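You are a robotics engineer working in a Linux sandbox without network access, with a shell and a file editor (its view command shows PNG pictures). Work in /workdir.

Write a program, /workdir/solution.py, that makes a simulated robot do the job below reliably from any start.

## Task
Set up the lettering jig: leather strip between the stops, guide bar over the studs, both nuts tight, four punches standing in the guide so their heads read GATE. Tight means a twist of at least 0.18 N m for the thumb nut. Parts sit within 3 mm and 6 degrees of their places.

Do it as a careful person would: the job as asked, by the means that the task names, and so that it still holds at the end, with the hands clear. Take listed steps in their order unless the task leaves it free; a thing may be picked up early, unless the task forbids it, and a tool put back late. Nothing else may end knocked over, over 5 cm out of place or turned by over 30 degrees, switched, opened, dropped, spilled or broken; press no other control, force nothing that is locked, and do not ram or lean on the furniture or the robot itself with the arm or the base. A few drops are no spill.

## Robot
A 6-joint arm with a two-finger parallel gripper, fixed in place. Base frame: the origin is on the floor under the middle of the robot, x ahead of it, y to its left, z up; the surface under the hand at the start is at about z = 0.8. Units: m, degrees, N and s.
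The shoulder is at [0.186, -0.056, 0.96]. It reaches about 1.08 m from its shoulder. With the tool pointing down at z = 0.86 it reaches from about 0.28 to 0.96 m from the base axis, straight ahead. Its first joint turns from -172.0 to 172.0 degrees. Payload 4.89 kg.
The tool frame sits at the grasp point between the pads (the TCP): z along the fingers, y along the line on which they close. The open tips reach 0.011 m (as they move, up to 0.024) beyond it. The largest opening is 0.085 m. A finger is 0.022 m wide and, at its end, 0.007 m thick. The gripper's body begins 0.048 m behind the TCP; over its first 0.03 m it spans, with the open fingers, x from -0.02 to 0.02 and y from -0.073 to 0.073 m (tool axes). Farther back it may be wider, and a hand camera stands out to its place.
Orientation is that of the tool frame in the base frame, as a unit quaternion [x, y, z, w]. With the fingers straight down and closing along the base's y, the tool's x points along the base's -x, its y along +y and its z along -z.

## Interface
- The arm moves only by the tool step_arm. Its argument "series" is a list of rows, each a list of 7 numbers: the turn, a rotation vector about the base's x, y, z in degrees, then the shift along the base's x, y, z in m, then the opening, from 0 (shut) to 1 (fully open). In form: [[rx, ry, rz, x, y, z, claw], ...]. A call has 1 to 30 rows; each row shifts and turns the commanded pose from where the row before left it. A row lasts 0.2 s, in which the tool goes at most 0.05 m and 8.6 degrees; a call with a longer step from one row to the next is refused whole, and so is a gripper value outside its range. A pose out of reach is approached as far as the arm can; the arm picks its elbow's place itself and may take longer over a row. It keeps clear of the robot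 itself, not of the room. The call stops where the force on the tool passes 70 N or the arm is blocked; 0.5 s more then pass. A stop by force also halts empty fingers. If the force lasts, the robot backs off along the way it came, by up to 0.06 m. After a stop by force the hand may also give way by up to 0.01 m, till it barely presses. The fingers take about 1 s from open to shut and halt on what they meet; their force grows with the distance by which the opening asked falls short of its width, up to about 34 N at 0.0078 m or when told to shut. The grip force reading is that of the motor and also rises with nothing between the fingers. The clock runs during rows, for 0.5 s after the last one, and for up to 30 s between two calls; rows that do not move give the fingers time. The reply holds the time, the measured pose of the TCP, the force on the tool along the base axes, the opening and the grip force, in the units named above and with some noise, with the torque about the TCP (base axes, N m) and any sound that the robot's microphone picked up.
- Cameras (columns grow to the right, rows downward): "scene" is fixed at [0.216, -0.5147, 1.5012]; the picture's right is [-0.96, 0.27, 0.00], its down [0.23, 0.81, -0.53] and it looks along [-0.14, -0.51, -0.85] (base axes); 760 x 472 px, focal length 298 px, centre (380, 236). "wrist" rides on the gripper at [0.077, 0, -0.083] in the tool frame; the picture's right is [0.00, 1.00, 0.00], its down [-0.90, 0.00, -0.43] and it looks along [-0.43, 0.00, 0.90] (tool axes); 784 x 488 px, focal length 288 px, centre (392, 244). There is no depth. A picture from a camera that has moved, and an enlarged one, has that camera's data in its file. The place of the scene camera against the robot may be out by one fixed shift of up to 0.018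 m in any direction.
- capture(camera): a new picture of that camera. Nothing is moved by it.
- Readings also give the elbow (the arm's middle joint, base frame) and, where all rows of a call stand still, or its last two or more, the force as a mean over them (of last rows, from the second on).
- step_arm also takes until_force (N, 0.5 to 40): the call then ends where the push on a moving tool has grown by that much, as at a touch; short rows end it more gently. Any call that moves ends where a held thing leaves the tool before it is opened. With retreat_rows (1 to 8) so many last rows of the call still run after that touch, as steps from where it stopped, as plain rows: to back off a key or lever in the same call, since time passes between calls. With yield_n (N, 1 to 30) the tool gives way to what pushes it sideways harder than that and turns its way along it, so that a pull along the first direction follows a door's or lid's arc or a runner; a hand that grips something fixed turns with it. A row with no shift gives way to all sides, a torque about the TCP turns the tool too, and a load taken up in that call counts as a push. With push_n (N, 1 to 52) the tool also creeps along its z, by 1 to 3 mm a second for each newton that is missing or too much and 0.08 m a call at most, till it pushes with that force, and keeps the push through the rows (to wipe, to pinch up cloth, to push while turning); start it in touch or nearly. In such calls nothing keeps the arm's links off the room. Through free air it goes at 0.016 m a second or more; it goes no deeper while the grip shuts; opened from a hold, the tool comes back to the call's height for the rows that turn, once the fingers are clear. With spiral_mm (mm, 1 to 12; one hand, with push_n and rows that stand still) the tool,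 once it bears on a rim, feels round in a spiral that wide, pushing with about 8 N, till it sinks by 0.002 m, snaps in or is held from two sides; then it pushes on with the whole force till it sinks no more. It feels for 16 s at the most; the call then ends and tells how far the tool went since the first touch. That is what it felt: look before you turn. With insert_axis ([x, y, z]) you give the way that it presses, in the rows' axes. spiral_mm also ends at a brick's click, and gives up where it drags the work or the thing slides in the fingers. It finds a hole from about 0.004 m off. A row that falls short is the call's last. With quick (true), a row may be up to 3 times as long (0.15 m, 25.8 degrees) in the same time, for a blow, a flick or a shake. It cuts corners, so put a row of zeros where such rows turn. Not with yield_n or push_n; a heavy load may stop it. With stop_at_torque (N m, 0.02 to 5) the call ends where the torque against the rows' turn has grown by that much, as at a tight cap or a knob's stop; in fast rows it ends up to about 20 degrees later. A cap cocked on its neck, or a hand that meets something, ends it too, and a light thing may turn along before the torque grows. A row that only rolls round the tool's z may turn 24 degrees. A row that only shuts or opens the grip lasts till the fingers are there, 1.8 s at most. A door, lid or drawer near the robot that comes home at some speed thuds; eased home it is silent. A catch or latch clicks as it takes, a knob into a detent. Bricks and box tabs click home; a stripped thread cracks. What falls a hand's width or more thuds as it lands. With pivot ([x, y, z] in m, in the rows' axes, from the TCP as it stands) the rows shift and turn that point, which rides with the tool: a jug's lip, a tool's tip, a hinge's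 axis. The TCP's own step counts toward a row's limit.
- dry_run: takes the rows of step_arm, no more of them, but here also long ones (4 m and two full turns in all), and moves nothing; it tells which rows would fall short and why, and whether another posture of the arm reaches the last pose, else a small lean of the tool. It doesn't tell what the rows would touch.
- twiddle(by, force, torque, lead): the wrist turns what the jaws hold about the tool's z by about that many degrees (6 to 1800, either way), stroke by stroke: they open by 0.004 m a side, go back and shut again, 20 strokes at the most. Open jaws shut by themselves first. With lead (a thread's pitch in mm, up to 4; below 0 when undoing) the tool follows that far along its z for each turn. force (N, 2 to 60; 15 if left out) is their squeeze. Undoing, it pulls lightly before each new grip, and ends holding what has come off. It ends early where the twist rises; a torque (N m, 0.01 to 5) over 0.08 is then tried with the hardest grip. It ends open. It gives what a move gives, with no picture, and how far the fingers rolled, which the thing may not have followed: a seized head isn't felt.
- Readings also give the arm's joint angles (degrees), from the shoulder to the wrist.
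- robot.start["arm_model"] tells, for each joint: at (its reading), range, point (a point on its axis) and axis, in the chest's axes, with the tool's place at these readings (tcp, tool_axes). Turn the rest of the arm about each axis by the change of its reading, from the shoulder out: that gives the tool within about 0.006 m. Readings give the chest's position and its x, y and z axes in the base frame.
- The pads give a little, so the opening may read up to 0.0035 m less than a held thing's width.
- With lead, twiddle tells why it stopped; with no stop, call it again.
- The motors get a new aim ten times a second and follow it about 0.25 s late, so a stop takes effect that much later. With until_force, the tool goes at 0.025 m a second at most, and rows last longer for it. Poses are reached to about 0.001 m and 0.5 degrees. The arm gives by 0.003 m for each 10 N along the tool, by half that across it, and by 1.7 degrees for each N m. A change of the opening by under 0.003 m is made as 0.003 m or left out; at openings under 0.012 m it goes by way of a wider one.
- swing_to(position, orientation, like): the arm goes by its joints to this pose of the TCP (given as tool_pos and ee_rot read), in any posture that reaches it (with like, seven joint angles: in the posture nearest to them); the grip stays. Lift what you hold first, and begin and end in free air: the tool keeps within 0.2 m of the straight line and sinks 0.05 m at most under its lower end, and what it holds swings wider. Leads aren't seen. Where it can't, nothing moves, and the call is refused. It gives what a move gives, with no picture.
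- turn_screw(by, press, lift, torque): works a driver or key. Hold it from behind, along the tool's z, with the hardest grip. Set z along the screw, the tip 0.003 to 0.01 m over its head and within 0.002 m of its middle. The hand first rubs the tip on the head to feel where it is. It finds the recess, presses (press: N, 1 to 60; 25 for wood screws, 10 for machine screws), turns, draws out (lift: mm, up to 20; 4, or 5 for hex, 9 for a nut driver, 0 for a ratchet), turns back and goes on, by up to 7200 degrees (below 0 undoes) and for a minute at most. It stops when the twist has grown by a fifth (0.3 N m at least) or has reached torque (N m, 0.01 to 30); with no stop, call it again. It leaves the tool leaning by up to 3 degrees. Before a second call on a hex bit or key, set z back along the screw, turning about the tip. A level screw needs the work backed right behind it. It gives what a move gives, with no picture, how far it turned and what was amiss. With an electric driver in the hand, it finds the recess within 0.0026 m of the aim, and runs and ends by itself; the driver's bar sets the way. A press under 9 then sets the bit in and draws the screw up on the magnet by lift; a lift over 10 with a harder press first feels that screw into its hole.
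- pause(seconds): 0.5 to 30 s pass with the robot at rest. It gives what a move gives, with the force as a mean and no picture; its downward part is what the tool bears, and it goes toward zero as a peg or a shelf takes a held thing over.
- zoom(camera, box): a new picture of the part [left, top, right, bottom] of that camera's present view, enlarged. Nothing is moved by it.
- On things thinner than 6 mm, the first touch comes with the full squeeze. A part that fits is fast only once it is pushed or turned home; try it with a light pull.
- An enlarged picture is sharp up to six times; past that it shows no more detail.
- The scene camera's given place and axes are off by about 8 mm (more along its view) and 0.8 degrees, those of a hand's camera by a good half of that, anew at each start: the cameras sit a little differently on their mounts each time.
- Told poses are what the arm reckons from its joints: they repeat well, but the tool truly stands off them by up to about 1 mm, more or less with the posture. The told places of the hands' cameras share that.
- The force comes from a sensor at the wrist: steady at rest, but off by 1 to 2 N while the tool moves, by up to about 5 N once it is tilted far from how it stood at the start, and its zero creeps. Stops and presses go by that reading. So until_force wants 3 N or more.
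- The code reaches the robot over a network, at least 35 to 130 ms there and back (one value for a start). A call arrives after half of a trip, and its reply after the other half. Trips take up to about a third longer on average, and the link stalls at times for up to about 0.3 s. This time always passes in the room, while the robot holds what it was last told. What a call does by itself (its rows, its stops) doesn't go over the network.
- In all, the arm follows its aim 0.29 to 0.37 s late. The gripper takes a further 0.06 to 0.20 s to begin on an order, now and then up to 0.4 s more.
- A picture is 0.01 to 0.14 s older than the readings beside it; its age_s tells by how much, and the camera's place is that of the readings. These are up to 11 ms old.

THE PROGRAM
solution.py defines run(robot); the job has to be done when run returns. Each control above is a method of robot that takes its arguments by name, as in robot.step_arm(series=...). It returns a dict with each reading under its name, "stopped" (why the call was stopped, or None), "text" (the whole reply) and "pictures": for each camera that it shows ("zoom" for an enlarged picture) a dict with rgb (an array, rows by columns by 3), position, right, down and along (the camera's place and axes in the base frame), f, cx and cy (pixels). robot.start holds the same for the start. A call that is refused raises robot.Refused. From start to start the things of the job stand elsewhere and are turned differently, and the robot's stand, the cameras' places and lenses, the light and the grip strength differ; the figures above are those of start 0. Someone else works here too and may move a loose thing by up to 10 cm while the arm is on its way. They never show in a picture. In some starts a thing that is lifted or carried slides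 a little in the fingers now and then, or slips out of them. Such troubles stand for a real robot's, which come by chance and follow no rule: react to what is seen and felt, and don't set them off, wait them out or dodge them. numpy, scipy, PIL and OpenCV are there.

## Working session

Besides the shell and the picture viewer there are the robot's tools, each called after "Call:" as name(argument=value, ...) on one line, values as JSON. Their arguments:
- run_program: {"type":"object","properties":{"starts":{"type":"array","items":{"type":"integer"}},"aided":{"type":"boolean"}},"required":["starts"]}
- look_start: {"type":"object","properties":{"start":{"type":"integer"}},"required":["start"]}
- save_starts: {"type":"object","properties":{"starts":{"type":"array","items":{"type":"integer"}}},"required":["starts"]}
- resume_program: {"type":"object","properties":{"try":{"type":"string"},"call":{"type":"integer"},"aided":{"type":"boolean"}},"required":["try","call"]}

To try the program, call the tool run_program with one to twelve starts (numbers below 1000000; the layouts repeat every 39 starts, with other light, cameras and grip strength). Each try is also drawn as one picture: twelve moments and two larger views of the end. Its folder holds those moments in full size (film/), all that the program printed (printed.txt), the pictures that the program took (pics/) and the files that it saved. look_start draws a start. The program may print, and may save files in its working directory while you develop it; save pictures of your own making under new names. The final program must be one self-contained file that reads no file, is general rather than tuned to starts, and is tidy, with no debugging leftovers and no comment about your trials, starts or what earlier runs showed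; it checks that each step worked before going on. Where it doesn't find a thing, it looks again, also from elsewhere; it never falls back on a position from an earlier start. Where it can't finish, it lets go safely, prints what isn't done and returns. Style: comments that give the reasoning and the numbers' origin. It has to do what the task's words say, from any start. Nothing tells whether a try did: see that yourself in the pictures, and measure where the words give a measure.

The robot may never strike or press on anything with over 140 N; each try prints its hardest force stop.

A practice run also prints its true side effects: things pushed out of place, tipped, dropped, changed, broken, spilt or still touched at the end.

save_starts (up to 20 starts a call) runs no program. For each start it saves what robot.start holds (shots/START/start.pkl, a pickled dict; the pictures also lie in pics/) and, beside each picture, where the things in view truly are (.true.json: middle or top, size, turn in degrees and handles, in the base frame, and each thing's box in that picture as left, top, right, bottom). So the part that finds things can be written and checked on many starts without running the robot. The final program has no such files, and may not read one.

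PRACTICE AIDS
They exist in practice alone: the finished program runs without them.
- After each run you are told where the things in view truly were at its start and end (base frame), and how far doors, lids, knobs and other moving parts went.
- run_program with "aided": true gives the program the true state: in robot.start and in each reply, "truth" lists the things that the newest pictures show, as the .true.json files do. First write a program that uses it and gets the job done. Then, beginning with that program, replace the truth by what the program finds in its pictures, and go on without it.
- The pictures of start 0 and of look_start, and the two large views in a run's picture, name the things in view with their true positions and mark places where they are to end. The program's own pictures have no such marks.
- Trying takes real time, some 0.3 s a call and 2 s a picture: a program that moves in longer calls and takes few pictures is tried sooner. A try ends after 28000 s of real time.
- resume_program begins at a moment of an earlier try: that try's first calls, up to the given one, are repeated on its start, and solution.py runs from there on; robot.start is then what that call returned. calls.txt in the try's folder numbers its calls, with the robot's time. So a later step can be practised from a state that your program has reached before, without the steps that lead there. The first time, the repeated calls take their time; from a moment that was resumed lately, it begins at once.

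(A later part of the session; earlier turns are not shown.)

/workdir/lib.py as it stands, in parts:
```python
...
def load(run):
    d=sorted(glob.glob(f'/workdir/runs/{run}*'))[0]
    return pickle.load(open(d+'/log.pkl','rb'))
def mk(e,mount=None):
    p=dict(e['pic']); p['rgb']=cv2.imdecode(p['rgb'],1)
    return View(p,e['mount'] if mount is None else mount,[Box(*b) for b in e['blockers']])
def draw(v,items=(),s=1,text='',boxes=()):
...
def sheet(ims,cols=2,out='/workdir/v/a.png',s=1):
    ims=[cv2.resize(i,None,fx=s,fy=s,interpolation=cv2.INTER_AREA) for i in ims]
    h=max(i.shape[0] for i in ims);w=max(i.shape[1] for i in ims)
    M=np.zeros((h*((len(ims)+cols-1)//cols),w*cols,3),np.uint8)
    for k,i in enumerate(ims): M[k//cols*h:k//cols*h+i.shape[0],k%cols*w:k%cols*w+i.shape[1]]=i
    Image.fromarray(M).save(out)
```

```bash
cd /workdir && cat src/b_parts.py
```

```text
# ---------------------------------------------------------------- the parts
# Sizes in mm, measured in enlarged pictures from several sides. A part's frame sits
# in the middle of its underside, x along its length (a punch: along the letter's line).

PLATE = (95, 32, 15)            # half length, half width, top; it stands on 3 mm feet
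STOP_TOP = 18.2                 # the brass stops leave a pocket of 108 x 34
STUD_X, STUD_TOP = 74, 53
STRIP = (52.5, 15.5, 4)
BAR = (90, 15, 18)
SOCKETS, SOCKET = (-39, -13, 13, 39), 7.5   # middles and half width of the square holes
NUT_R, NUT_HUB, NUT_TOP = 14, 5, 16         # a knurled wheel on a narrower hub
PUNCH = (7, 7, 60)
RACK_FLOOR = 5                  # the punches stand this high in their rack
BAR_SEAT = PLATE[2] + STRIP[2]  # the bar clamps the strip


def line(a, b, step=3.0):
    """Points and directions (rows of six) along an edge, short of its corners."""
    a, b = np.array(a, float), np.array(b, float)
    n = max(int(np.linalg.norm(b - a) / step), 1)
    along = 0.04 + 0.92 * (np.arange(n)[:, None] + 0.5) / n
    return np.hstack([a + (b - a) * along, np.tile(unit(b - a), (n, 1))])


def arc(centre, radius, n, first=0.0, span=360.0):
    a = np.radians(first + span * (np.arange(n) + 0.5) / n)
    out = np.column_stack([np.cos(a), np.sin(a), 0 * a])
    return np.hstack([np.array(centre) + radius * out, np.cross([0, 0, 1], out)])


def rectangle(x0, x1, y0, y1, z, step=3.0):
    corners = [(x0, y0, z), (x1, y0, z), (x1, y1, z), (x0, y1, z)]
    return np.vstack([line(corners[k], corners[(k + 1) % 4], step) for k in range(4)])


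def facing(outline, eye):
    """Where the wall under a counter-clockwise outline is turned to the eye."""
    return (np.cross(outline[:, 3:], [0, 0, 1]) * (eye - outline[:, :3])).sum(1) > 0


def lowered(outline, z):
    outline = outline.copy()
    outline[:, 2] = z
    return outline


def block_edges(half_x, half_y, top, eye, step, inner=True, foot=0.0, rounding=0.0):
    """A block's outline as the eye sees it and, with `inner`, the edges within that."""
    lo, hi = np.array([-half_x, -half_y, foot], float), np.array([half_x, half_y, top], float)
    found = []
    for axis in range(3):
        across = [k for k in range(3) if k != axis]
        for signs in itertools.product((-1, 1), repeat=2):
            out = np.zeros(3)
            out[across] = signs
            a = np.where(out > 0, hi, lo)
            faces = sum((eye[k] - a[k]) * out[k] > 0 for k in across)
            if faces == 1 or (faces == 2 and inner):
                edge = line(a, np.where(np.arange(3) == axis, hi, a), step)
                if faces == 1:      # a rounded edge shows a little inside the sharp one
                    side = unit(np.cross(edge[:, :3] - eye, edge[:, 3:]))
                    edge[:, :3] += rounding * (side * np.sign(side @ out)[:, None] - out)
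                found.append(edge)
    return np.vstack(found)


def flanks(x, radius, z0, z1, eye, step=2.0):
    """The two sides of an upright cylinder at (x, 0), as the eye sees them."""
    centre = np.array([x, 0.0, 0.0])
    out = unit((eye - centre) * [1, 1, 0])
    back = min(radius / np.linalg.norm((eye - centre)[:2]), 1.0)
    side = np.cross([0, 0, 1], out) * np.sqrt(1 - back ** 2)
    feet = [centre + radius * (back * out + s * side) for s in (1, -1)]
    return np.vstack([line(p + [0, 0, z0], p + [0, 0, z1], step) for p in feet])


def stop_outlines():
    """Top edges of the two U-shaped stops: an end bar and two short side bars each."""
    parts = []
    for s in (1, -1):
        parts.append(rectangle(*sorted((54 * s, 59 * s)), -20.5, 20.5, STOP_TOP, 2.0))
        for t in (1, -1):
            side = rectangle(*sorted((38 * s, 54 * s)), *sorted((17 * t, 20.5 * t)), STOP_TOP, 2.0)
            parts.append(side[np.abs(side[:, 0]) < 53.9])
    edges = np.vstack(parts)
    joint = (np.abs(np.abs(edges[:, 0]) - 54) < 0.1) & (np.abs(edges[:, 1]) > 16.5)
    return edges[~joint]


def strip_outline(corner=6.0):
    x, y, z = STRIP[0] - corner, STRIP[1] - corner, STRIP[2]
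    parts = [line((-x, -STRIP[1], z), (x, -STRIP[1], z), 2.0),
             line((STRIP[0], -y, z), (STRIP[0], y, z), 1.0),
             line((x, STRIP[1], z), (-x, STRIP[1], z), 2.0),
             line((-STRIP[0], y, z), (-STRIP[0], -y, z), 1.0)]
    for k, (sx, sy) in enumerate(((1, 1), (-1, 1), (-1, -1), (1, -1))):
        parts.append(arc((sx * x, sy * y, z), corner, 5, 90 * k, 90))
    return np.vstack(parts)


STOPS = stop_outlines()
STRIP_TOP = strip_outline()
BAR_HOLES = np.vstack(
    [rectangle(x - SOCKET, x + SOCKET, -SOCKET, SOCKET, BAR[2], 2.0) for x in SOCKETS]
    + [arc((x, 0, BAR[2]), 3.8, 20) for x in (-STUD_X, STUD_X)])
NUT_BORE = arc((0, 0, NUT_TOP), 3.3, 32)
NUT_RIM = arc((0, 0, NUT_TOP - 0.4), NUT_R - 0.2, 64)
PUNCH_HEAD = rectangle(-PUNCH[0], PUNCH[0], -PUNCH[1], PUNCH[1], PUNCH[2], 1.0)


def jig_edges(eye):
    # Brass mirrors the dark plate, so only the stops' far edges are sure to show.
    return np.vstack(
        [block_edges(*PLATE, eye, 3.0, inner=False, foot=3, rounding=1.0),
         STOPS[~facing(STOPS, eye)]]
        + [flanks(x, 3.0, PLATE[2] + 3, STUD_TOP - 2, eye) for x in (-STUD_X, STUD_X)])


def strip_edges(eye):
    return np.vstack([STRIP_TOP, lowered(STRIP_TOP[facing(STRIP_TOP, eye)], 0)])


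def bar_edges(eye):
    return np.vstack([block_edges(*BAR, eye, 3.0), BAR_HOLES])


def nut_edges(eye):
    near = facing(NUT_RIM, eye)
    return np.vstack([NUT_BORE, NUT_RIM[~near], lowered(NUT_RIM[near], NUT_HUB),
                      flanks(0, NUT_R, NUT_HUB, NUT_TOP, eye)])


def head_edges(eye):
    return PUNCH_HEAD


def punch_edges(eye):
    return block_edges(*PUNCH, eye, 1.2, rounding=0.3)


# ---------------------------------------------------------------- fitting edges

Fit = namedtuple("Fit", "pose support seen")
ON_DESK = (0, 0, 5, 10, 10, 0)      # freedom of a pose: degrees about, mm along x, y, z
LOOSE = (3, 3, 5, 10, 10, 5)


def trace(view, T, model, reach):
    """Looks for the model's edges within `reach` mm of where pose T puts them.

    Gives the model's points that are in sight, the edge found for each (a pixel and a
    normal) and whether there was one.
    """
    edges = model(carry(inv(T), view.eye) / MM)
    local = edges[:, :3] * MM
    world = carry(T, local)
    keep = view.sees(world)
    local, world, direction = local[keep], world[keep], edges[keep, 3:] @ T[:3, :3].T
    if not len(local):
        return local, np.zeros((0, 2)), np.zeros((0, 2)), np.zeros(0, bool)
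    pixel = view.project(world)
    along = unit(view.project(world + 0.1 * MM * direction) - pixel + 1e-12)
    normal = along[:, ::-1] * [-1, 1]
    span = max(reach * MM / view.pixel_size(world.mean(0)), 1.5)
    offsets = np.arange(-np.ceil(span) - 1, np.ceil(span) + 1.1, 0.5)
    across = pixel[:, None] + normal[:, None] * offsets[None, :, None]
    profile = np.mean([view.sample(across + k * along[:, None]) for k in (-2, 0, 2)], 0)
    step = profile[:, 2:] - profile[:, :-2]
    # A change of hue counts more than one of brightness: shadows and grain have little.
    slope = np.linalg.norm(step + 1.5 * (step - step.mean(2, keepdims=True)), axis=2)
    before, here, after = slope[:, :-2], slope[:, 1:-1], slope[:, 2:]
    offsets = offsets[2:-2]
    merit = np.sqrt(here) * np.exp(-0.5 * (offsets / span) ** 2)
    merit *= (here >= before) & (here > after) & (here > 4.0)
    best = np.arange(len(local)), merit.argmax(1)
    bend = np.minimum(before[best] - 2 * here[best] + after[best], -1e-6)
    offset = offsets[best[1]] + np.clip(0.25 * (before[best] - after[best]) / bend, -0.3, 0.3)
    return local, pixel + normal * offset[:, None], normal, merit[best] > 0


def solve(residuals, start, freedom, scale):
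    """Robust least squares; `freedom` is how far each value may stray from zero."""
    x, freedom = np.array(start, float), np.array(freedom, float)
    free = np.flatnonzero(freedom)
    for _ in range(4):
        r = residuals(x) / scale
        slopes = np.column_stack(
            [(residuals(x + 0.01 * (np.arange(len(x)) == k)) / scale - r) / 0.01 for k in free])
        # Neighbouring points of an edge err alike: ten count as one against `freedom`.
        weighted = slopes.T * (0.1 / (1 + r ** 2))
        prior = 1 / freedom[free] ** 2
        x[free] -= np.linalg.solve(weighted @ slopes + np.diag(prior),
                                   weighted @ r + prior * x[free])
    return x


def misfit(view, T, traced):
    """Distances (mm) between the model's points at pose T and the edges found for them."""
    local, pixel, normal, found = traced
    if not found.any():
        return np.zeros(0)
    world = carry(T, local[found])
    depth = np.linalg.norm(world - view.eye, axis=1)
    return ((view.project(world) - pixel[found]) * normal[found]).sum(1) * depth / view.f / MM


def refine(views, model, guess, freedom=ON_DESK, reaches=(3, 2, 1.2, 0.7, 0.5)):
    """Moves the guessed pose until the model's edges lie on those in the views.

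    `support` is the share of the points in sight that end on an edge.
    """
    x = np.zeros(6)
    for reach in reaches:
        traces = [trace(v, guess @ nudge(x), model, reach) for v in views]
        if sum(t[3].sum() for t in traces) < 8:
            return Fit(guess, 0.0, 0)
        x = solve(lambda x: np.hstack([misfit(v, guess @ nudge(x), t)
                                       for v, t in zip(views, traces)]),
                  x, freedom, reach / 3)
    T = guess @ nudge(x)
    seen = on_edge = 0
    for view in views:
        near = max(0.3, 0.8 * view.pixel_size(T[:3, 3]) / MM)
        traced = trace(view, T, model, 2.5 * near)
        seen += len(traced[0])
        on_edge += (np.abs(misfit(view, T, traced)) < near).sum()
    return Fit(T, on_edge / max(seen, 1), seen)


def edge_field(view, centre, z, half, cell):
    """The picture laid flat on the level z, as edge strength times doubled direction."""
    steps = np.arange(-int(half / cell), int(half / cell) + 1) * cell
    x, y = np.meshgrid(centre[0] + steps, centre[1] + steps)
    pixels = view.project(np.dstack([x, y, np.full_like(x, z)]))
    shrink = cell / view.pixel_size(np.array([centre[0], centre[1], z]))
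    source = cv2.GaussianBlur(view.rgb, (0, 0), max(0.5 * shrink, 0.5))
    plan = cv2.remap(source, np.clip(pixels, -9, 9999).astype(np.float32), None,
                     cv2.INTER_LINEAR, borderMode=cv2.BORDER_REPLICATE)
    plan = plan + 1.5 * (plan - plan.mean(2, keepdims=True))
    gx, gy = (cv2.Sobel(plan, cv2.CV_32F, *d, scale=1 / 8) for d in ((1, 0), (0, 1)))
    xx, yy, xy = (gx * gx).sum(2), (gy * gy).sum(2), (gx * gy).sum(2)
    # Steps of more than about 8 grey levels a cell all count alike.
    field = np.dstack([xx - yy, 2 * xy]) / (xx + yy + 8.0 ** 2)[..., None]
    return (field * view.inside(pixels)[..., None]).astype(np.float32), steps


def candidates(view, outline, base, centre, radius, yaws, cell, count=1):
    """The best places within `radius` of `centre` for a level outline, as (score, pose).

    `base` is the height of the part's underside. Turns are tried one by one, shifts all
    at once by correlation with the picture's edge directions.
    """
    extent = np.linalg.norm(outline[:, :2], axis=1).max() * MM
    rim = int(extent / cell) + 2
    field, steps = edge_field(view, centre, base + outline[:, 2].mean() * MM,
                              radius + (rim + 1) * cell, cell)
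    steps = steps[rim:-rim]
    best = np.full((len(steps), len(steps)), -1.0, np.float32)
    best_yaw = np.zeros_like(best)
    for yaw in yaws:
        cells = np.rint(carry(turn(rz=yaw), outline[:, :3]) * MM / cell).astype(int) + rim
        doubled = 2 * (np.arctan2(outline[:, 4], outline[:, 3]) + np.radians(yaw + 90))
        pattern = np.zeros((2 * rim + 1, 2 * rim + 1, 2), np.float32)
        np.add.at(pattern, (cells[:, 1], cells[:, 0]),
                  np.column_stack([np.cos(doubled), np.sin(doubled)]) / len(outline))
        score = cv2.matchTemplate(field, pattern, cv2.TM_CCORR)
        best_yaw[score > best] = yaw
        best = np.maximum(best, score)
    found = []
    for _ in range(count):
        row, column = np.unravel_index(best.argmax(), best.shape)
        at = (centre[0] + steps[column], centre[1] + steps[row], base)
        found.append((float(best[row, column]), flat(at, best_yaw[row, column])))
        cv2.circle(best, (int(column), int(row)), int(min(extent, 0.02) / cell), -1.0, -1)
    return found


def fit_mount(views, model, guess):
    """The camera's error on its mount, from views of one standing part from all sides."""
    x = np.zeros(12)

    def apply(x):
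        for view in views:
            view.camera = view.told @ nudge(x[:6])
        return guess @ nudge(x[6:])

    def residuals(x):
        T = apply(x)
        return np.hstack([misfit(v, T, t) for v, t in zip(views, traces)])

    # Each view is first fitted by itself, since together they disagree by millimetres.
    traces = []
    for view in views:
        traces.append(trace(view, view.alone, model, 0.7))
    freedom = (1.5, 1.5, 1.5, 8, 8, 8) + ON_DESK
    for scale in (5, 1, 0.3):
        x = solve(residuals, x, freedom, scale)
    for reach in (1.0, 0.7):
        T = apply(x)
        traces = [trace(v, T, model, reach) for v in views]
        x = solve(residuals, x, freedom, reach / 3)
    return nudge(x[:6]), apply(x), float(np.median(np.abs(residuals(x))))
```

```bash
cd /workdir && cat src/d_hand.py src/z_dev.py lib.py exp2.py
```

```text
# ---------------------------------------------------------------- the hand

MAX_OPENING = 0.085


class Trouble(Exception):
    """A step did not work; the message says what was seen or felt."""


def tip_reach(opening):
    """How far the fingertips stand beyond the TCP: they swing on 57 mm links."""
    return np.sqrt(0.0571 ** 2 - (opening / 2 - 0.0049) ** 2) - 0.0325


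def finger_boxes(opening):
    """The fingers and their links in the tool frame, a little generously."""
    w, tip = opening / 2 / MM, tip_reach(opening) / MM
    boxes = []
    for s in (1, -1):
        boxes += [box((-12, s * (w - 0.6), tip + 1), (12, s * (w + 8.5), tip - 39)),
                  box((-15, s * (w + 4), tip - 16), (15, s * (w + 15), tip - 45)),
                  box((-20, s * (w + 1), tip - 35), (20, s * (w + 30), tip - 70))]
    return boxes


class Hand:
    """The arm, its gripper and its camera."""

    def __init__(self, robot):
        self.robot = robot
        self.note(robot.start)
        self.aim = self.pose                # the commanded pose
        self.grip = 1.0                     # the commanded opening, 0 to 1
        self.mount = np.eye(4)              # the camera's error on its mount
        self.wide = View(robot.start["pictures"]["wrist"])
        self.camera = inv(self.pose) @ self.wide.told

    def note(self, reply):
        self.pose = pose(reply["tool_pos"], Rotation.from_quat(reply["ee_rot"]).as_matrix())
        self.opening = reply["grip_width"]
        self.force = np.array(reply["force"])
        self.joints = reply["joint angles"]
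        self.stopped = reply["stopped"]
        self.text = reply["text"]

    def step(self, rows, **options):
        self.note(self.robot.step_arm(series=[[*map(float, r), self.grip] for r in rows],
                                      **options))
        if self.stopped or options.keys() - {"until_force"}:
            self.aim = self.pose

    def wrist_angle(self, T):
        """The last joint's angle at a downward pose; its range ends at 175 either way."""
        reach = T[:2, 3] - [0.06, 0.0]      # from the first joint's axis
        first = bearing(reach) - np.degrees(np.arcsin(min(0.138 / np.linalg.norm(reach), 1)))
        return wrap(first + 180 - yaw_of(T)), first

    def rows_to(self, start, goal, stride):
        """Rows along the straight way, turning the way that the wrist's range allows."""
        (wrist0, first0), (wrist1, first1) = self.wrist_angle(start), self.wrist_angle(goal)
        spin = (first1 - first0) - (wrist1 - wrist0)
        lean = turn_between(start, turn(rz=-spin) @ goal)
        way = goal[:3, 3] - start[:3, 3]
        n = int(np.ceil(max(np.linalg.norm(way) / stride,
                            np.hypot(spin, np.linalg.norm(lean)) / 8.0, 0.5)))
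        turns = [turn(rz=spin * k / n) @ turn(*(lean * k / n)) for k in range(n + 1)]
        return [[*turn_between(a, b), *(way / n)] for a, b in zip(turns, turns[1:])]

    def move(self, *goals, stride=0.035, rest=1, **options):
        """Goes through the poses; gives whether it got there without a stop."""
        rows, start = [], self.aim
        for goal in goals:
            rows += self.rows_to(start, goal, stride)
            start = goal
        rows += [np.zeros(6)] * rest
        for k in range(0, len(rows), 30):
            self.step(rows[k:k + 30], **options)
            if self.stopped:
                return False
        self.aim = start
        return True

    def set_opening(self, opening):
        self.grip = float(np.clip(opening / MAX_OPENING, 0, 1))
        self.step([np.zeros(6)])

    def look(self, points=None, blockers=()):
        """A wrist picture, enlarged as far as it still shows these points."""
        if points is None:
            picture = self.robot.capture(camera="wrist")["pictures"]["wrist"]
        else:
            self.wide.camera = self.pose @ self.camera @ self.mount
            size = self.wide.size
            pixels = np.clip(self.wide.project(points), 0, size)
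            # Enlarging more than six times shows no more detail.
            share = np.clip((np.ptp(pixels, axis=0) / size).max(), 1 / 6, 0.99)
            corner = np.clip((pixels.min(0) + pixels.max(0) - share * size) / 2,
                             0, (1 - share) * size)
            frame = [float(v) for v in (*corner, *(corner + share * size))]
            picture = self.robot.zoom(camera="wrist", box=frame)["pictures"]["zoom"]
        return View(picture, self.mount,
                    placed(self.pose, finger_boxes(self.opening)) + list(blockers))

# ================= DEV =================
import pickle as _pk
np.set_printoptions(suppress=True, linewidth=220, precision=2)
_LOG=[]; _TAG=['']
_look=Hand.look
def _look2(self,*a,**k):
    v=_look(self,*a,**k)
    pic=dict(position=v.told[:3,3],right=v.told[:3,0],down=v.told[:3,1],along=v.told[:3,2],f=v.f,cx=v.centre[0]+.5,cy=v.centre[1]+.5,rgb=cv2.imencode('.png',v.rgb.astype(np.uint8))[1])
    _LOG.append(dict(tag=_TAG[0],pic=pic,pose=self.pose,opening=self.opening,mount=self.mount,blockers=[tuple(b) for b in v.blockers],truth=getattr(self,'truth',None)))
    v.idx=len(_LOG)-1
    return v
Hand.look=_look2
_note=Hand.note
def _note2(self,r):
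    _note(self,r); self.reply=r
    if 'truth' in r: self.truth=r['truth']
Hand.note=_note2
def _save(extra=None): _pk.dump((_LOG,extra),open('log.pkl','wb'))
def ps(T): return f"[{T[0,3]*1e3:.1f} {T[1,3]*1e3:.1f} {T[2,3]*1e3:.1f} yaw {yaw_of(T):.2f} tilt {tilt_of(T):.2f}]"
def pv(T): return str(np.r_[Rotation.from_matrix(T[:3,:3]).as_rotvec(degrees=True),T[:3,3]*1e3].round(2))
import glob,os,pickle
from PIL import Image, ImageDraw
for f in sorted(glob.glob('/workdir/src/[a-y]_*.py')): exec(compile(open(f).read(),f,'exec'))
np.set_printoptions(suppress=True, linewidth=220, precision=2)
def ps(T): return f"[{T[0,3]*1e3:.1f} {T[1,3]*1e3:.1f} {T[2,3]*1e3:.1f} yaw {yaw_of(T):.2f} tilt {tilt_of(T):.2f}]"
def pv(T): return str(np.r_[Rotation.from_matrix(T[:3,:3]).as_rotvec(degrees=True),T[:3,3]*1e3].round(2))
def load(run):
    d=sorted(glob.glob(f'/workdir/runs/{run}*'))[0]
    return pickle.load(open(d+'/log.pkl','rb'))
def mk(e,mount=None):
    p=dict(e['pic']); p['rgb']=cv2.imdecode(p['rgb'],1)
    return View(p,e['mount'] if mount is None else mount,[Box(*b) for b in e['blockers']])
def draw(v,items=(),s=1,text='',boxes=()):
    im=cv2.resize(v.rgb.clip(0,255).astype(np.uint8),None,fx=s,fy=s,interpolation=cv2.INTER_CUBIC)
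    cols=[(255,0,0),(0,255,0),(255,0,255),(0,255,255)]
    for k,(model,T) in enumerate(items):
        e=model(carry(inv(T),v.eye)/MM) if callable(model) else model; W=carry(T,e[:,:3]*MM); W=W[v.sees(W)]
        for a in v.project(W): cv2.circle(im,(int(round((a[0]+.5)*s-.5)),int(round((a[1]+.5)*s-.5))),1,cols[k%4],-1)
    for b in boxes:
        c=np.array(list(itertools.product(*zip(b.lo,b.hi)))); h=cv2.convexHull((v.project(carry(b.pose,c))*s).clip(-5000,5000).astype(np.int32)); cv2.polylines(im,[h],True,(0,255,255),1)
    cv2.putText(im,text,(4,14),0,.45,(255,255,0),1)
    return im
def sheet(ims,cols=2,out='/workdir/v/a.png',s=1):
    ims=[cv2.resize(i,None,fx=s,fy=s,interpolation=cv2.INTER_AREA) for i in ims]
    h=max(i.shape[0] for i in ims);w=max(i.shape[1] for i in ims)
    M=np.zeros((h*((len(ims)+cols-1)//cols),w*cols,3),np.uint8)
    for k,i in enumerate(ims): M[k//cols*h:k//cols*h+i.shape[0],k%cols*w:k%cols*w+i.shape[1]]=i
    Image.fromarray(M).save(out)
def viewpoint(target, yaw, distance, side=0.0):
    T = downward(target, yaw)
    return T @ shift(-0.0766 + 0.43 * distance, side, 0.0824 - 0.903 * distance)
BOXC=lambda T,h,z0,z1: carry(T,np.array(list(itertools.product((-h[0],h[0]),(-h[1],h[1]),(z0,z1))))*MM)
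BT=np.vstack([rectangle(-90,90,-15,15,18),BAR_HOLES])
JT=np.vstack([rectangle(-95,95,-32,32,15),STOPS])
def run(robot):
  try: run2(robot)
  finally: _save(robot.start['truth'])
def run2(robot):
    h=Hand(robot)
    th=robot.start['truth']
    get=lambda n:[t for t in th if t['name']==n]
    P=lambda t: flat((*t['centre'][:2],t['foot_top_z'][0]),t['yaw'])
    def yaw_for(p,wrist): return h.wrist_angle(pose(p))[1]+180-wrist
    def good(T): return T if abs(h.wrist_angle(T)[0])<=90 else T@turn(rz=180)
    def up(z=.95):
        T=h.aim.copy(); T[2,3]=max(z,T[2,3]); h.move(T,rest=0)
    def travel(T,z=.95):
        A=h.aim.copy(); A[2,3]=max(z,A[2,3]); B=T.copy(); B[2,3]=max(z,T[2,3]); h.move(A,B,T,rest=2)
    def st(m): print('  ',m,ps(h.pose),'w %.1f'%(h.opening*1e3),h.force,h.reply['moment'],(h.stopped or '')[:40],h.reply['clock'])
    def loc(v,out,model,G,fr=ON_DESK):
        sc,T=candidates(v,out,G[2,3],G[:3,3],.012,yaw_of(G)+np.arange(-4,4.1,1),.0008)[0]
        f=refine([v],model,T,fr); print('  loc',v.idx,round(sc,2),ps(f.pose),round(f.support,2),f.seen); return f.pose
    bar=P(get('guide bar')[0]); V=[]
    for wrist,dist,side in [(0,.30,.09),(-120,.22,0),(-40,.22,-.06),(120,.22,0)]:
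        _TAG[0]='cal'
        travel(viewpoint(bar[:3,3]+[0,0,.009],yaw_for(bar[:3,3],wrist),dist,side)); v=h.look(BOXC(bar,(105,30),0,18))
        v.alone=loc(v,BT,bar_edges,bar,(1,1,5,10,10,10)); V.append(v)
    h.mount,bar,e=fit_mount(V,bar_edges,bar); print(pv(h.mount),e)
    def pick(G,out,model,width,tipz,hh,top,margin=.012):
        h.grip=(width+margin)/.085
        travel(downward(G[:3,3]+[0,0,.08+top*MM],yaw_of(G)))
        T=loc(h.look(BOXC(G,hh,0,top)),out,model,G)
        if model is nut_edges: T=flat(T[:3,3],yaw_of(G))
        goal=downward(T[:3,3]+[0,0,tipz+tip_reach(width)],yaw_of(T))
        h.move(shift(z=.008)@goal,rest=0); h.move(goal,stride=.002,until_force=4); st('at')
        h.set_opening(0); st('shut')
        held=inv(h.pose)@T
        v=h.look(BOXC(T,hh,0,top)); f=refine([v],model,T); held=inv(h.pose)@f.pose; print('  held',v.idx,pv(turn(rx=180)@held),round(f.support,2))
        return held
    def inhand(held,model,hh,top):
        G=h.pose@held; v=h.look(BOXC(G,hh,0,top)); f=refine([v],model,G,(.5,3,.5,5,.7,2)); held=inv(h.pose)@f.pose; print('  held',v.idx,pv(turn(rx=180)@held),round(f.support,2))
        return held
    def settle(goal):
        h.move(goal,rest=1); print('  err',pv(inv(goal)@h.pose))
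    # strip
    _TAG[0]='jig'; jig=good(P(get('lettering jig')[0]))
    travel(viewpoint(jig[:3,3],yaw_of(jig),.22)); jig=loc(h.look(BOXC(jig,(110,47),0,53)),JT,jig_edges,jig)
    _TAG[0]='strip'; print('STRIP')
    held=pick(good(P(get('leather strip')[0])),STRIP_TOP,strip_edges,.031,.0004,(65,30),4)
    seat=jig@shift(z=.015)
    travel(shift(z=.012)@seat@inv(held)); st('hover')
    held=inhand(held,strip_edges,(100,40),4)
    settle(shift(z=.005)@seat@inv(held)); h.move(shift(z=-.004)@seat@inv(held),stride=.002,until_force=5); st('down'); print('  rel',pv(inv(seat)@h.pose@held))
    h.set_opening(.042); up()
    v=h.look(BOXC(jig,(110,47),0,53)); print(pv(inv(seat)@loc(v,STRIP_TOP,strip_edges,seat)))
    _TAG[0]='bar'; print('BAR')
    held=pick(good(bar),BT,bar_edges,.030,.004,(100,30),18)
    seat=jig@shift(z=.019)
    travel(shift(z=.042)@seat@inv(held)); st('hover')
    held=inhand(held,bar_edges,(100,40),18)
    settle(shift(z=.037)@seat@inv(held)); h.move(shift(z=-.004)@seat@inv(held),stride=.002,until_force=6); st('down'); print('  rel',pv(inv(seat)@h.pose@held))
    h.set_opening(.042); up()
    v=h.look(BOXC(jig,(110,47),0,53)); B=loc(v,BT,bar_edges,seat); print(pv(inv(seat)@B))
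    for k,t in enumerate(get('thumb nut')):
        _TAG[0]='nut'; print('NUT')
        G=P(t); G=flat(G[:3,3],yaw_for(G[:3,3],0))
        held=pick(G,np.vstack([NUT_BORE,NUT_RIM]),nut_edges,.028,.005,(25,25),16)
        p=carry(jig,[(-.074,.074)[k],0,.053]); seat=flat(p,yaw_for(p,0))
        travel(shift(z=.008)@seat@inv(held)); st('hover')
        held=inhand(held,nut_edges,(40,40),16)
        settle(shift(z=.003)@seat@inv(held)); h.move(shift(z=-.018)@seat@inv(held),stride=.002,until_force=5); st('down'); print('  rel',pv(inv(seat)@h.pose@held))
        h.look(BOXC(seat,(50,50),-15,16))
        for i in range(5):
            r=robot.twiddle(by=1800 if i or k else 360,force=15,torque=.25,lead=1.0); h.note(r); h.aim=h.pose
            st('tw'); print('    ',[k for k in r if k not in('text','truth','pictures','stopped','clock','tool_pos','ee_rot','force','moment','grip_width','grasp_force','joint angles','elbow','chest position','chest axes')],r['stopped'],r['joint angles'][-1]); print(r['text'].split('chest axes')[1][50:],'|',r['text'].split('clock')[0])
            G=flat([*p[:2],(h.pose@held)[2,3]],0)
            v=h.look(BOXC(G,(50,50),-5,16)); f=refine([v],nut_edges,G,(0,0,0,.3,.3,5)); print('    nut',v.idx,ps(f.pose),f.support)
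            if 'twist' in (r['stopped'] or ''): break
        h.grip=h.opening/.085; up()
    _TAG[0]='punch'; print('PUNCH')
    ts=get('letter punch'); G=P(ts[0])
    held=pick(G,PUNCH_HEAD,head_edges,.014,.032,(20,20),60)
    if abs(wrap(yaw_of(B)-yaw_of(G)))>90: B=B@turn(rz=180)
    seat=B@shift(-.039,0,0)
    travel(shift(z=.07)@seat@inv(held),.96); h.look(BOXC(h.pose@held,(25,25),-5,60))
    travel(shift(z=.022)@seat@inv(held),.86); st('hover')
    held2=inhand(held,punch_edges,(25,25),60)
    settle(shift(z=.020)@seat@inv(held));h.look(BOXC(h.pose@held,(15,15),-5,15)); h.move(shift(z=-.004)@seat@inv(held),stride=.002,until_force=5); st('down'); print('  rel',pv(inv(seat)@h.pose@held))
    h.look(BOXC(h.pose@held,(25,25),10,60))
    h.set_opening(.026); up(.97); h.look(BOXC(jig,(110,47),0,53))
```

```bash
cd /workdir && cat t1.py t4.py t5.py show.py exp1.py; cat runs/008_start9/printed.txt | cut -c1-220 | head -120; ls runs/008_start9 runs/008_start9/film; ls shots/0 shots/0/pics
```

```text
exec(open('src/a_base.py').read())
import pickle, json
def blobs(v):
    m=(blueness(v.smooth)>0.2).astype(np.uint8)
    m=cv2.morphologyEx(m,cv2.MORPH_CLOSE,np.ones((3,3),np.uint8))
    n,lab,st,_=cv2.connectedComponentsWithStats(m)
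    out=[]
    for k in range(1,n):
        if st[k,4]<25: continue
        px=np.argwhere(lab==k)[:,::-1]
        P=v.onto(px,DESK+.012)[:,:2]
        c,(a,b),ang=cv2.minAreaRect(P.astype(np.float32))
        if not .25<np.hypot(*c)<1.15: continue
        out.append((np.round(c,3),round(max(a,b)*1e3),round(min(a,b)*1e3),np.median(v.smooth[lab==k],0).round(),round(float(np.median(blueness(v.smooth)[lab==k])),2)))
    return out
for s in range(39):
    d=pickle.load(open(f'shots/{s}/start.pkl','rb'))
    tr=[t for c in ['scene','wrist'] for t in json.load(open(f'shots/{s}/pics/000_{c}.true.json'))['things'] if t['name']=='guide bar'][0]
    line=f'{s}'
    for c in ['scene','wrist']:
        for b in blobs(View(d['pictures'][c])):
            e=np.linalg.norm(b[0]-tr['centre'][:2])
            if b[1]>90 or e<.1: line+=f' | {c[0]} {"BAR" if e<.1 else "x"} e{e*1e3:.0f} {b[1]}x{b[2]} {b[4]}'
    print(line)
from lib import *
BT=np.vstack([rectangle(-90,90,-15,15,18),BAR_HOLES])
ims=[]
for s in (4,9,10,12,15,28):
    L,th=load(f'007_start{s}')
    get=lambda n:[t for t in th if t['name']==n]
    P=lambda t: flat((*t['centre'][:2],t['foot_top_z'][0]),t['yaw'])
    V=[mk(e) for e in L if e['tag']=='cal']; B=P(get('guide bar')[0])
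    for v in V:
        sc,T=candidates(v,BT,DESK,B[:3,3],.02,yaw_of(B)+np.arange(-4,4.1,1),.001)[0]
        f=refine([v],bar_edges,T,(1,1,5,10,10,10)); v.alone=f.pose; print(round(sc,2),round(f.support,2),end='; ')
    m,T,e=fit_mount(V,bar_edges,B); print('\n',s,pv(m),pv(inv(B)@T),round(e,3))
    for n,model,out in [('leather strip',strip_edges,STRIP_TOP),('thumb nut',nut_edges,np.vstack([NUT_BORE,NUT_RIM])),('lettering jig',jig_edges,np.vstack([rectangle(-95,95,-32,32,15),STOPS]))]:
        for t,e in zip(get(n),[e for e in L if e['tag']==n]):
            v=mk(e,m); G=P(t)
            sc,T=candidates(v,out,G[2,3],G[:3,3],.01,yaw_of(G)+np.arange(-4,4.1,1),.0007)[0]
            f=refine([v],model,T); print('   ',n,round(sc,2),pv(inv(G)@f.pose),round(f.support,2),f.seen)
            if s in(9,12) and len(ims)<8: 
                im=draw(v,[(model,f.pose)],2); c=(v.project(f.pose[:3,3]+[0,0,.01])*2).astype(int); ims.append(im[:,max(c[0]-260,0):c[0]+260] if n!='thumb nut' else im[max(c[1]-244,0):c[1]+244,c[0]-260:c[0]+260])
sheet([ims[0],ims[3],np.vstack([ims[1],ims[6]])],3)
from lib import *
ims=[];acc=[]
for s in (4,9,10,12,15,28):
    L,th=load(f'007_start{s}')
    get=lambda n:[t for t in th if t['name']==n]
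    P=lambda t: flat((*t['centre'][:2],t['foot_top_z'][0]),t['yaw'])
    BT=np.vstack([rectangle(-90,90,-15,15,18),BAR_HOLES])
    V=[mk(e) for e in L if e['tag']=='cal']; B=P(get('guide bar')[0])
    for v in V:
        sc,T=candidates(v,BT,DESK,B[:3,3],.02,yaw_of(B)+np.arange(-4,4.1,1),.001)[0]
        v.alone=refine([v],bar_edges,T,(1,1,5,10,10,10)).pose
    m,T,e=fit_mount(V,bar_edges,B); pickle.dump(m,open(f'v/mount{s}.pkl','wb'))
    v=mk([e for e in L if e['tag']=='rack'][0],m); row=[]
    for t in get('letter punch'):
        G=P(t); out=rectangle(-6.6,6.6,-6.6,6.6,60,1)
        sc,T=candidates(v,out,G[2,3],G[:3,3],.004,yaw_of(G)+np.arange(-4,4.1,2),.0003)[0]
        T=refine([v],lambda e:out,T,reaches=(1,.6,.4)).pose
        g=np.linspace(-8,8,129);X,Y=np.meshgrid(g,-g)
        row.append(v.sample(v.project(carry(T,np.dstack([X,Y,0*X+60])*MM))))
    acc.append(row)
A=np.array(acc)
im=np.vstack([np.hstack(list(r)) for r in list(A[:2])+[A.mean(0)]]).astype(np.uint8)
im=cv2.resize(im,None,fx=2,fy=2); im[::32,::2]=(255,0,0); im[::2,::32]=(255,0,0)
Image.fromarray(im).save('v/a.png')
print(A.mean(0)[1][20,:24,1].round())
from lib import *
import sys
L,th=load(sys.argv[1]); s=float(sys.argv[2]); cols=int(sys.argv[3])
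idx=[]
for a in sys.argv[4:]:
    idx+=list(range(int(a.split('-')[0]),int(a.split('-')[1])+1)) if '-' in a[1:] else [int(a)]
sheet([draw(mk(L[i]),text=f"{i} {L[i]['tag']}") for i in idx],cols,s=s)
def viewpoint(target, yaw, distance, side=0.0):
    T = downward(target, yaw)
    return T @ shift(-0.0766 + 0.43 * distance, side, 0.0824 - 0.903 * distance)
BOXC=lambda T,h,z0,z1: carry(T,np.array(list(itertools.product((-h[0],h[0]),(-h[1],h[1]),(z0,z1))))*MM)
def run(robot):
    h=Hand(robot)
    th=robot.start['truth']
    get=lambda n:[t for t in th if t['name']==n]
    P=lambda t: flat((*t['centre'][:2],t['foot_top_z'][0]),t['yaw'])
    bar=P(get('guide bar')[0])
    def yaw_for(p,wrist): return h.wrist_angle(pose(p))[1]+180-wrist
    def go(T):
        ok=h.move(T,rest=2); e=np.linalg.norm(h.pose[:3,3]-T[:3,3])
        if not ok or e>.002: print('short',_TAG[0],h.stopped,e)
    p=bar[:3,3]+[0,0,.33]
    _TAG[0]='over'
    go(downward(p,yaw_for(p,0))); h.look()
    for wrist,dist,side in [(0,.30,.09),(-120,.22,0),(-40,.22,-.06),(120,.22,0)]:
        _TAG[0]='cal'
        go(viewpoint(bar[:3,3]+[0,0,.009],yaw_for(bar[:3,3],wrist),dist,side)); h.look(BOXC(bar,(105,30),0,18))
    for n,hh,z,dist in [('leather strip',(70,35),4,.2),('thumb nut',(30,30),16,.18),('lettering jig',(110,47),53,.22)]:
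        for t in get(n):
            _TAG[0]=n; T=P(t)
            yaw=t['yaw'] if n!='thumb nut' else yaw_for(T[:3,3],0)
            if abs(h.wrist_angle(downward(T[:3,3],yaw))[0])>90: yaw+=180
            go(viewpoint(T[:3,3],yaw,dist)); h.look(BOXC(T,hh,0,z))
    pc=np.mean([t['centre'] for t in get('letter punch')],0); pc[2]=.865
    _TAG[0]='rack'; go(viewpoint(pc,yaw_for(pc,0),.17)); h.look(BOXC(pose(pc),(50,50),0,0))
    _TAG[0]='over2'
    p=P(get('lettering jig')[0])[:3,3]+[0,0,.3]
    go(downward(p,yaw_for(p,0))); h.look()
    _save(th)
  loc 0 0.96 [570.1 -455.8 799.7 yaw -51.68 tilt 0.53] 0.98 380
  loc 1 0.98 [571.5 -453.3 800.8 yaw -51.80 tilt 0.20] 0.98 364
  loc 2 0.97 [572.2 -455.2 800.3 yaw -51.86 tilt 0.22] 0.96 364
  loc 3 0.97 [568.6 -454.2 800.2 yaw -51.71 tilt 0.33] 0.98 364
[-0.21  0.17 -0.31 -0.13 -2.42 -0.23] 0.10454458671476916
  loc 4 0.87 [503.2 -575.5 800.0 yaw 167.05 tilt 0.00] 0.97 320
STRIP
  loc 5 0.8 [382.0 -438.5 810.0 yaw 54.97 tilt 0.00] 0.97 175
   at [381.8 -438.2 832.9 yaw 54.77 tilt 180.00] w 43.1 [0.5 0.3 0.2] [-0.04, 0.07, 0.01]  33.9
   shut [381.8 -438.2 833.0 yaw 54.77 tilt 180.00] w 30.8 [0.2 0.  0.1] [-0.01, 0.04, 0.0]  35.6
  held 6 [ -0.     0.     0.17  -0.24  -0.14 -23.  ] 0.97
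   hover [502.1 -575.9 848.5 yaw 166.67 tilt 179.89] w 30.8 [0.6 1.  0.3] [-0.12, 0.07, 0.01]  41.1
  held 7 [  0.02   0.1    0.11  -0.28  -0.44 -22.43] 0.83
  err [ 0.13 -0.11  0.26  0.92 -0.49  0.84]
   down [502.0 -576.1 838.9 yaw 166.67 tilt 179.89] w 30.8 [ 0.2 -0.3  1. ] [0.03, 0.03, 0.02] stopped in row 5: the force on the tool  44.0
  rel [ 0.13  0.11 -0.26  0.78  0.52  1.46]
  loc 8 0.97 [503.1 -575.8 815.0 yaw 166.78 tilt 0.00] 0.85 177
[ 0.    0.   -0.27  0.08  0.39  0.  ]
BAR
  loc 9 0.98 [570.2 -454.3 800.0 yaw 128.60 tilt 0.00] 0.94 292
   at [570.3 -454.7 827.3 yaw 129.07 tilt 179.74] w 42.0 [0.4 0.  0.7] [0.02, 0.07, 0.05]  53.2
   shut [570.3 -454.7 827.3 yaw 128.92 tilt 179.74] w 29.9 [ 0.2 -0.1  0.2] [-0.08, -0.06, 0.02]  54.5
  held 10 [  0.     0.26   0.04   0.64  -0.43 -27.3 ] 0.89
   hover [503.7 -576.2 887.9 yaw 166.79 tilt 179.42] w 29.9 [ 0.2  0.5 -1.4] [-0.06, 0.01, 0.02]  58.0
  held 11 [  0.02   0.46   0.1    0.32  -0.34 -27.12] 0.88
  err [-0.15  0.14  0.16 -0.05 -0.18 -0.18]
   down [503.7 -576.5 846.2 yaw 166.90 tilt 179.74] w 29.9 [-0.1  0.6 -0.1] [-0.05, 0.0, 0.03] stopped in row 22: the force on the tool 64.3
  rel [-0.07  0.22 -0.05 -0.25  0.54  0.08]
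  loc 12 0.91 [503.8 -576.0 819.0 yaw 166.94 tilt 0.00] 0.88 292
[ 0.    0.   -0.11 -0.64  0.46  0.  ]
NUT
  loc 13 0.84 [351.5 -593.6 800.0 yaw 101.17 tilt 0.00] 0.97 106
   at [351.9 -593.7 828.3 yaw 104.29 tilt 179.77] w 39.2 [0.5 0.2 0.7] [0.01, 0.07, 0.03]  73.7
   shut [351.9 -593.7 828.4 yaw 104.29 tilt 179.77] w 26.0 [0.6 0.1 0.8] [0.02, 0.09, 0.03]  75.2
  held 14 [ -0.14   0.18  -0.15  -0.51   0.12 -28.4 ] 1.0
   hover [475.0 -592.6 949.3 yaw 113.41 tilt 179.64] w 0.0 [0.7 0.7 0.2] [-0.09, 0.1, 0.03] stopped in row 8: the held thing left th 77.6
  held 15 [ -0.14   0.18  -0.15  -0.51   0.12 -28.4 ] 0.0
  err [-0.13  0.08  0.14  0.49  0.87 -0.3 ]
   down [575.3 -591.0 877.2 yaw 120.92 tilt 179.74] w 0.0 [0.2 0.6 1.2] [-0.09, 0.02, 0.02] stopped in row 7: the force on the tool  81.7
  rel [-0.28 -0.03 -0.14  0.51 -0.43 -4.2 ]
   tw [575.4 -591.0 877.2 yaw 120.92 tilt 179.74] w 0.0 [0.1 0.7 0.8] [-0.09, 0.01, 0.03] the jaws are shut, and hold nothing 84.1
     ['mean force', 'fingers rolled', 'strokes'] the jaws are shut, and hold nothing 0.3
0]]
fingers rolled: 0.0
strokes: 0
stopped: the jaws are shut, and hold nothing | 
    nut 17 [575.4 -592.1 852.5 yaw 0.00 tilt 0.00] 0.3125
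   tw [575.3 -591.0 877.2 yaw 120.92 tilt 179.74] w 0.0 [0.2 0.6 0.7] [-0.07, 0.03, 0.03] the jaws are shut, and hold nothing 86.5
     ['mean force', 'fingers rolled', 'strokes'] the jaws are shut, and hold nothing 0.3
0]]
fingers rolled: 0.0
strokes: 0
stopped: the jaws are shut, and hold nothing | 
    nut 18 [575.4 -592.0 852.5 yaw 0.00 tilt 0.00] 0.3125
   tw [575.3 -591.0 877.2 yaw 120.92 tilt 179.74] w 0.0 [0.4 0.7 0.6] [-0.08, 0.06, 0.03] the jaws are shut, and hold nothing 89.0
     ['mean force', 'fingers rolled', 'strokes'] the jaws are shut, and hold nothing 0.3
0]]
fingers rolled: 0.0
strokes: 0
stopped: the jaws are shut, and hold nothing | 
    nut 19 [575.4 -592.0 852.6 yaw 0.00 tilt 0.00] 0.375
   tw [575.4 -591.0 877.2 yaw 120.92 tilt 179.74] w 0.0 [0.3 0.6 0.7] [-0.06, 0.04, 0.03] the jaws are shut, and hold nothing 91.4
     ['mean force', 'fingers rolled', 'strokes'] the jaws are shut, and hold nothing 0.3
0]]
fingers rolled: 0.0
strokes: 0
stopped: the jaws are shut, and hold nothing | 
    nut 20 [575.4 -592.0 852.6 yaw 0.00 tilt 0.00] 0.375
   tw [575.3 -591.0 877.2 yaw 120.92 tilt 179.74] w 0.0 [0.2 0.7 0.7] [-0.09, 0.02, 0.03] the jaws are shut, and hold nothing 93.8
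     ['mean force', 'fingers rolled', 'strokes'] the jaws are shut, and hold nothing 0.3
0]]
fingers rolled: 0.0
strokes: 0
stopped: the jaws are shut, and hold nothing | 
    nut 21 [575.4 -592.0 852.5 yaw 0.00 tilt 0.00] 0.4375
NUT
  loc 22 0.88 [291.6 -444.6 800.0 yaw 100.51 tilt 0.00] 0.96 106
   at [292.3 -444.5 828.5 yaw 101.45 tilt 179.51] w 40.0 [0.6 0.2 0.7] [-0.02, 0.07, 0.05]  102.9
   shut [292.2 -444.5 828.6 yaw 101.45 tilt 179.51] w 27.3 [0.4 0.5 1. ] [-0.07, 0.08, 0.06]  104.4
  held 23 [ -0.48   0.05  -0.01  -0.08  -0.52 -28.6 ] 0.96
   hover [431.4 -559.5 889.3 yaw 111.76 tilt 179.27] w 27.3 [ 0.9  0.3 -0.1] [-0.05, 0.13, 0.04]  108.1
  held 24 [ -0.54   0.2   -0.01  -0.13  -0.41 -28.29] 1.0
  err [ 0.19 -0.14 -0.04 -1.08  0.24 -0.01]
   down [431.5 -559.9 871.6 yaw 111.60 tilt 179.35] w 26.0 [0.3 0.1 0.7] [0.0, -0.02, 0.01] stopped in row 10: the force on the tool 112.0
  rel [ 0.1   0.08 -0.12 -1.17 -0.06 -9.69]
   tw [431.0 -559.2 868.7 yaw -38.43 tilt 179.20] w 39.2 [0.7 0.5 0.3] [-0.05, 0.09, 0.04]  178.8
     ['mean force', 'fingers rolled', 'strokes'] None 150.7
0]]
fingers rolled: 1050.0
strokes: 7 | 
    nut 26 [431.1 -559.1 839.7 yaw 0.00 tilt 0.00] 0.9245283018867925
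   tw [431.1 -559.4 866.4 yaw -38.06 tilt 179.05] w 39.2 [ 0.5 -0.2  0.7] [0.01, 0.1, 0.03]  241.4
     ['mean force', 'fingers rolled', 'strokes'] None 150.0
0]]
fingers rolled: 900.0
strokes: 6 | 
    nut 27 [431.2 -559.0 837.5 yaw 0.00 tilt 0.00] 0.8962264150943396
   tw [431.0 -559.8 865.1 yaw 94.46 tilt 178.66] w 40.0 [-0.1  0.3  0.3] [-0.03, -0.03, 0.03] the twist at the wrist rose to the torqu 310.1
     ['mean force', 'fingers rolled', 'strokes'] the twist at the wrist rose to the torque asked for 17.3
0]]
fingers rolled: 594.0
strokes: 7
stopped: the twist at the wrist rose to the torque asked for | 
    nut 28 [431.3 -558.7 835.2 yaw 0.00 tilt 0.00] 0.9245283018867925
PUNCH
  loc 29 0.93 [671.5 -623.2 805.0 yaw 164.12 tilt 0.00] 0.46 56
   at [672.4 -622.8 862.0 yaw 164.26 tilt 180.00] w 26.0 [0.1 0.3 0.8] [-0.01, -0.01, 0.03]  318.8
   shut [672.3 -622.9 862.1 yaw 164.26 tilt 179.89] w 14.1 [-0.2  0.   1. ] [-0.03, -0.03, 0.02]  320.1
  held 30 [ -0.11  -0.01   0.82   1.33   0.15 -57.1 ] 0.78
   hover [542.6 -585.2 899.8 yaw 166.45 tilt 179.64] w 14.1 [-2.9  1.4  3.7] [0.08, 0.08, 0.04]  325.2
  held 32 [ -0.13  -0.29   0.81  -0.51  -0.15 -59.24] 0.96
  err [ 0.06  0.46 -0.33  0.66 -0.25  0.7 ]
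   down [542.1 -585.2 888.1 yaw 166.56 tilt 179.89] w 14.1 [-2.6  0.7  0.7] [0.03, 0.23, 0.14] stopped in row 7: the force on the tool  328.6
  rel [ 0.   -0.    0.44  0.91  0.52 12.  ]
runs/008_start9:
calls.txt
film
film.png
log.pkl
pics
printed.txt
solution.py

runs/008_start9/film:
00_0s.png
01_19s.png
02_31s.png
03_41s.png
04_53s.png
05_65s.png
06_71s.png
07_84s.png
08_100s.png
09_179s.png
10_310s.png
11_332s.png
shots/0:
pics
start.pkl

shots/0/pics:
000_scene.json
000_scene.png
000_scene.true.json
000_wrist.json
000_wrist.png
000_wrist.true.json
```

View /workdir/start0/pics/000_wrist.png

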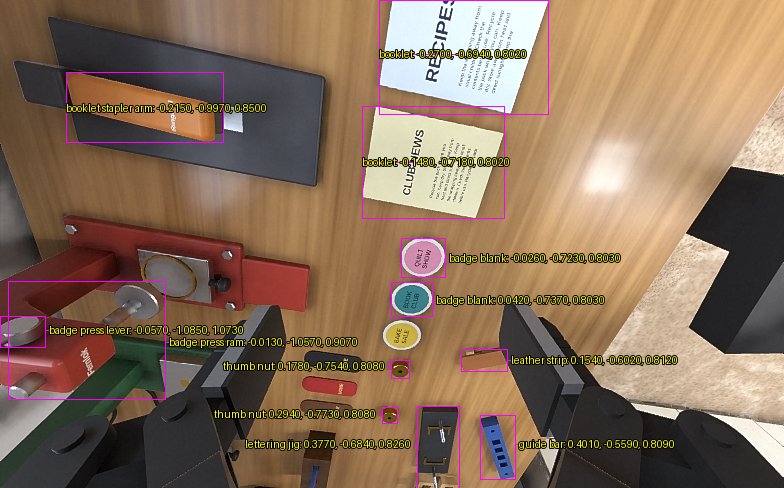

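```bash
cd /workdir && cat > t6.py <<'E'
from lib import *
ims=[]
for s in (4,9,10,12,15,28):
    L,th=load(f'007_start{s}')
    ims.append(draw(mk(L[0]),text=str(s)))
sheet(ims,2)
E
python3 t6.py; python3 -c "
import json
print(json.dumps(json.load(open('shots/9/pics/000_scene.true.json')))[:2500])"; cat runs/008_start9/calls.txt | sed -n 60,100p | cut -c1-200
```

```text
{"time_s": 0.0, "things": [{"name": "lettering jig", "centre": [0.504, -0.576, 0.826], "size": [0.19, 0.064, 0.053], "yaw": 167.0, "tilt": 0, "foot_top_z": [0.8, 0.853], "box": [497, 308, 635, 379]}, {"name": "leather strip", "centre": [0.382, -0.439, 0.812], "size": [0.105, 0.031, 0.004], "yaw": -125.0, "tilt": 0, "foot_top_z": [0.81, 0.814], "box": [449, 232, 492, 288]}, {"name": "guide bar", "centre": [0.571, -0.455, 0.809], "size": [0.18, 0.03, 0.018], "yaw": -51.0, "tilt": 0, "foot_top_z": [0.8, 0.818], "box": [533, 224, 640, 315]}, {"name": "letter punch", "centre": [0.671, -0.623, 0.835], "size": [0.014, 0.014, 0.06], "yaw": 164.0, "tilt": 0, "foot_top_z": [0.805, 0.865], "box": [684, 365, 727, 380]}, {"name": "letter punch", "centre": [0.685, -0.577, 0.835], "size": [0.014, 0.014, 0.06], "yaw": 164.0, "tilt": 0, "foot_top_z": [0.805, 0.865], "box": [680, 329, 720, 346]}, {"name": "letter punch", "centre": [0.717, -0.637, 0.835], "size": [0.014, 0.014, 0.06], "yaw": 164.0, "tilt": 0, "foot_top_z": [0.805, 0.865], "box": [721, 375, 760, 390]}, {"name": "letter punch", "centre": [0.731, -0.59, 0.835], "size": [0.014, 0.014, 0.06], "yaw": 164.0, "tilt": 0, "foot_top_z": [0.805, 0.865], "box": [715, 339, 759, 356]}, {"name": "thumb nut", "centre": [0.352, -0.594, 0.808], "size": [0.028, 0.028, 0.016], "yaw": 86.0, "tilt": 0, "foot_top_z": [0.8, 0.816], "box": [455, 345, 475, 366]}, {"name": "thumb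 nut", "centre": [0.291, -0.445, 0.808], "size": [0.028, 0.028, 0.016], "yaw": -44.0, "tilt": 0, "foot_top_z": [0.8, 0.816], "box": [410, 254, 427, 272]}, {"name": "badge blank", "centre": [0.171, -0.637, 0.803], "size": [0.052, 0.052, 0.006], "yaw": 167.0, "tilt": 0, "foot_top_z": [0.8, 0.806], "box": [323, 367, 364, 413]}, {"name": "badge blank", "centre": [0.103, -0.622, 0.803], "size": [0.052, 0.052, 0.006], "yaw": 167.0, "tilt": 0, "foot_top_z": [0.8, 0.806], "box": [277, 357, 318, 401]}, {"name": "badge blank", "centre": [0.239, -0.653, 0.803], "size": [0.052, 0.052, 0.006], "yaw": 167.0, "tilt": 0, "foot_top_z": [0.8, 0.806], "box": [370, 378, 412, 425]}, {"name": "booklet", "centre": [-0.018, -0.614, 0.802], "size": [0.105, 0.148, 0.004], "yaw": 167.0, "tilt": 0, "foot_top_z": [0.8, 0.804], "box": [160, 344, 264, 439]}, {"name": "leather key fob", "centre": [0.295, -0.769, 0.802], "size": [0.036, 0.096, 0.004], "yaw": 167.0, "tilt": 0, "foot_top_z": [0.8, 0.803], "box": [426, 456, 454, 472]}, {"name": "wooden rest", "centre": [0.382, -0.439, 0.805], "si
60 99.8 s zoom
61 101.0 s step_arm
62 102.9 s step_arm
63 104.4 s step_arm
64 104.5 s zoom
65 108.1 s step_arm
66 108.2 s zoom
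67 109.4 s step_arm
68 112.0 s step_arm
69 112.1 s zoom
70 178.8 s twiddle
71 178.9 s zoom
72 241.4 s twiddle
73 241.5 s zoom
74 310.1 s twiddle
75 310.3 s zoom
76 311.6 s step_arm
77 315.4 s step_arm
78 315.5 s zoom
79 316.9 s step_arm
80 318.8 s step_arm
81 320.1 s step_arm
82 320.3 s zoom
83 323.1 s step_arm
84 323.2 s zoom
85 325.2 s step_arm
86 325.3 s zoom
87 326.5 s step_arm
88 326.6 s zoom
89 328.6 s step_arm
90 328.7 s zoom
91 330.1 s step_arm
92 331.4 s step_arm
93 331.5 s zoom
```

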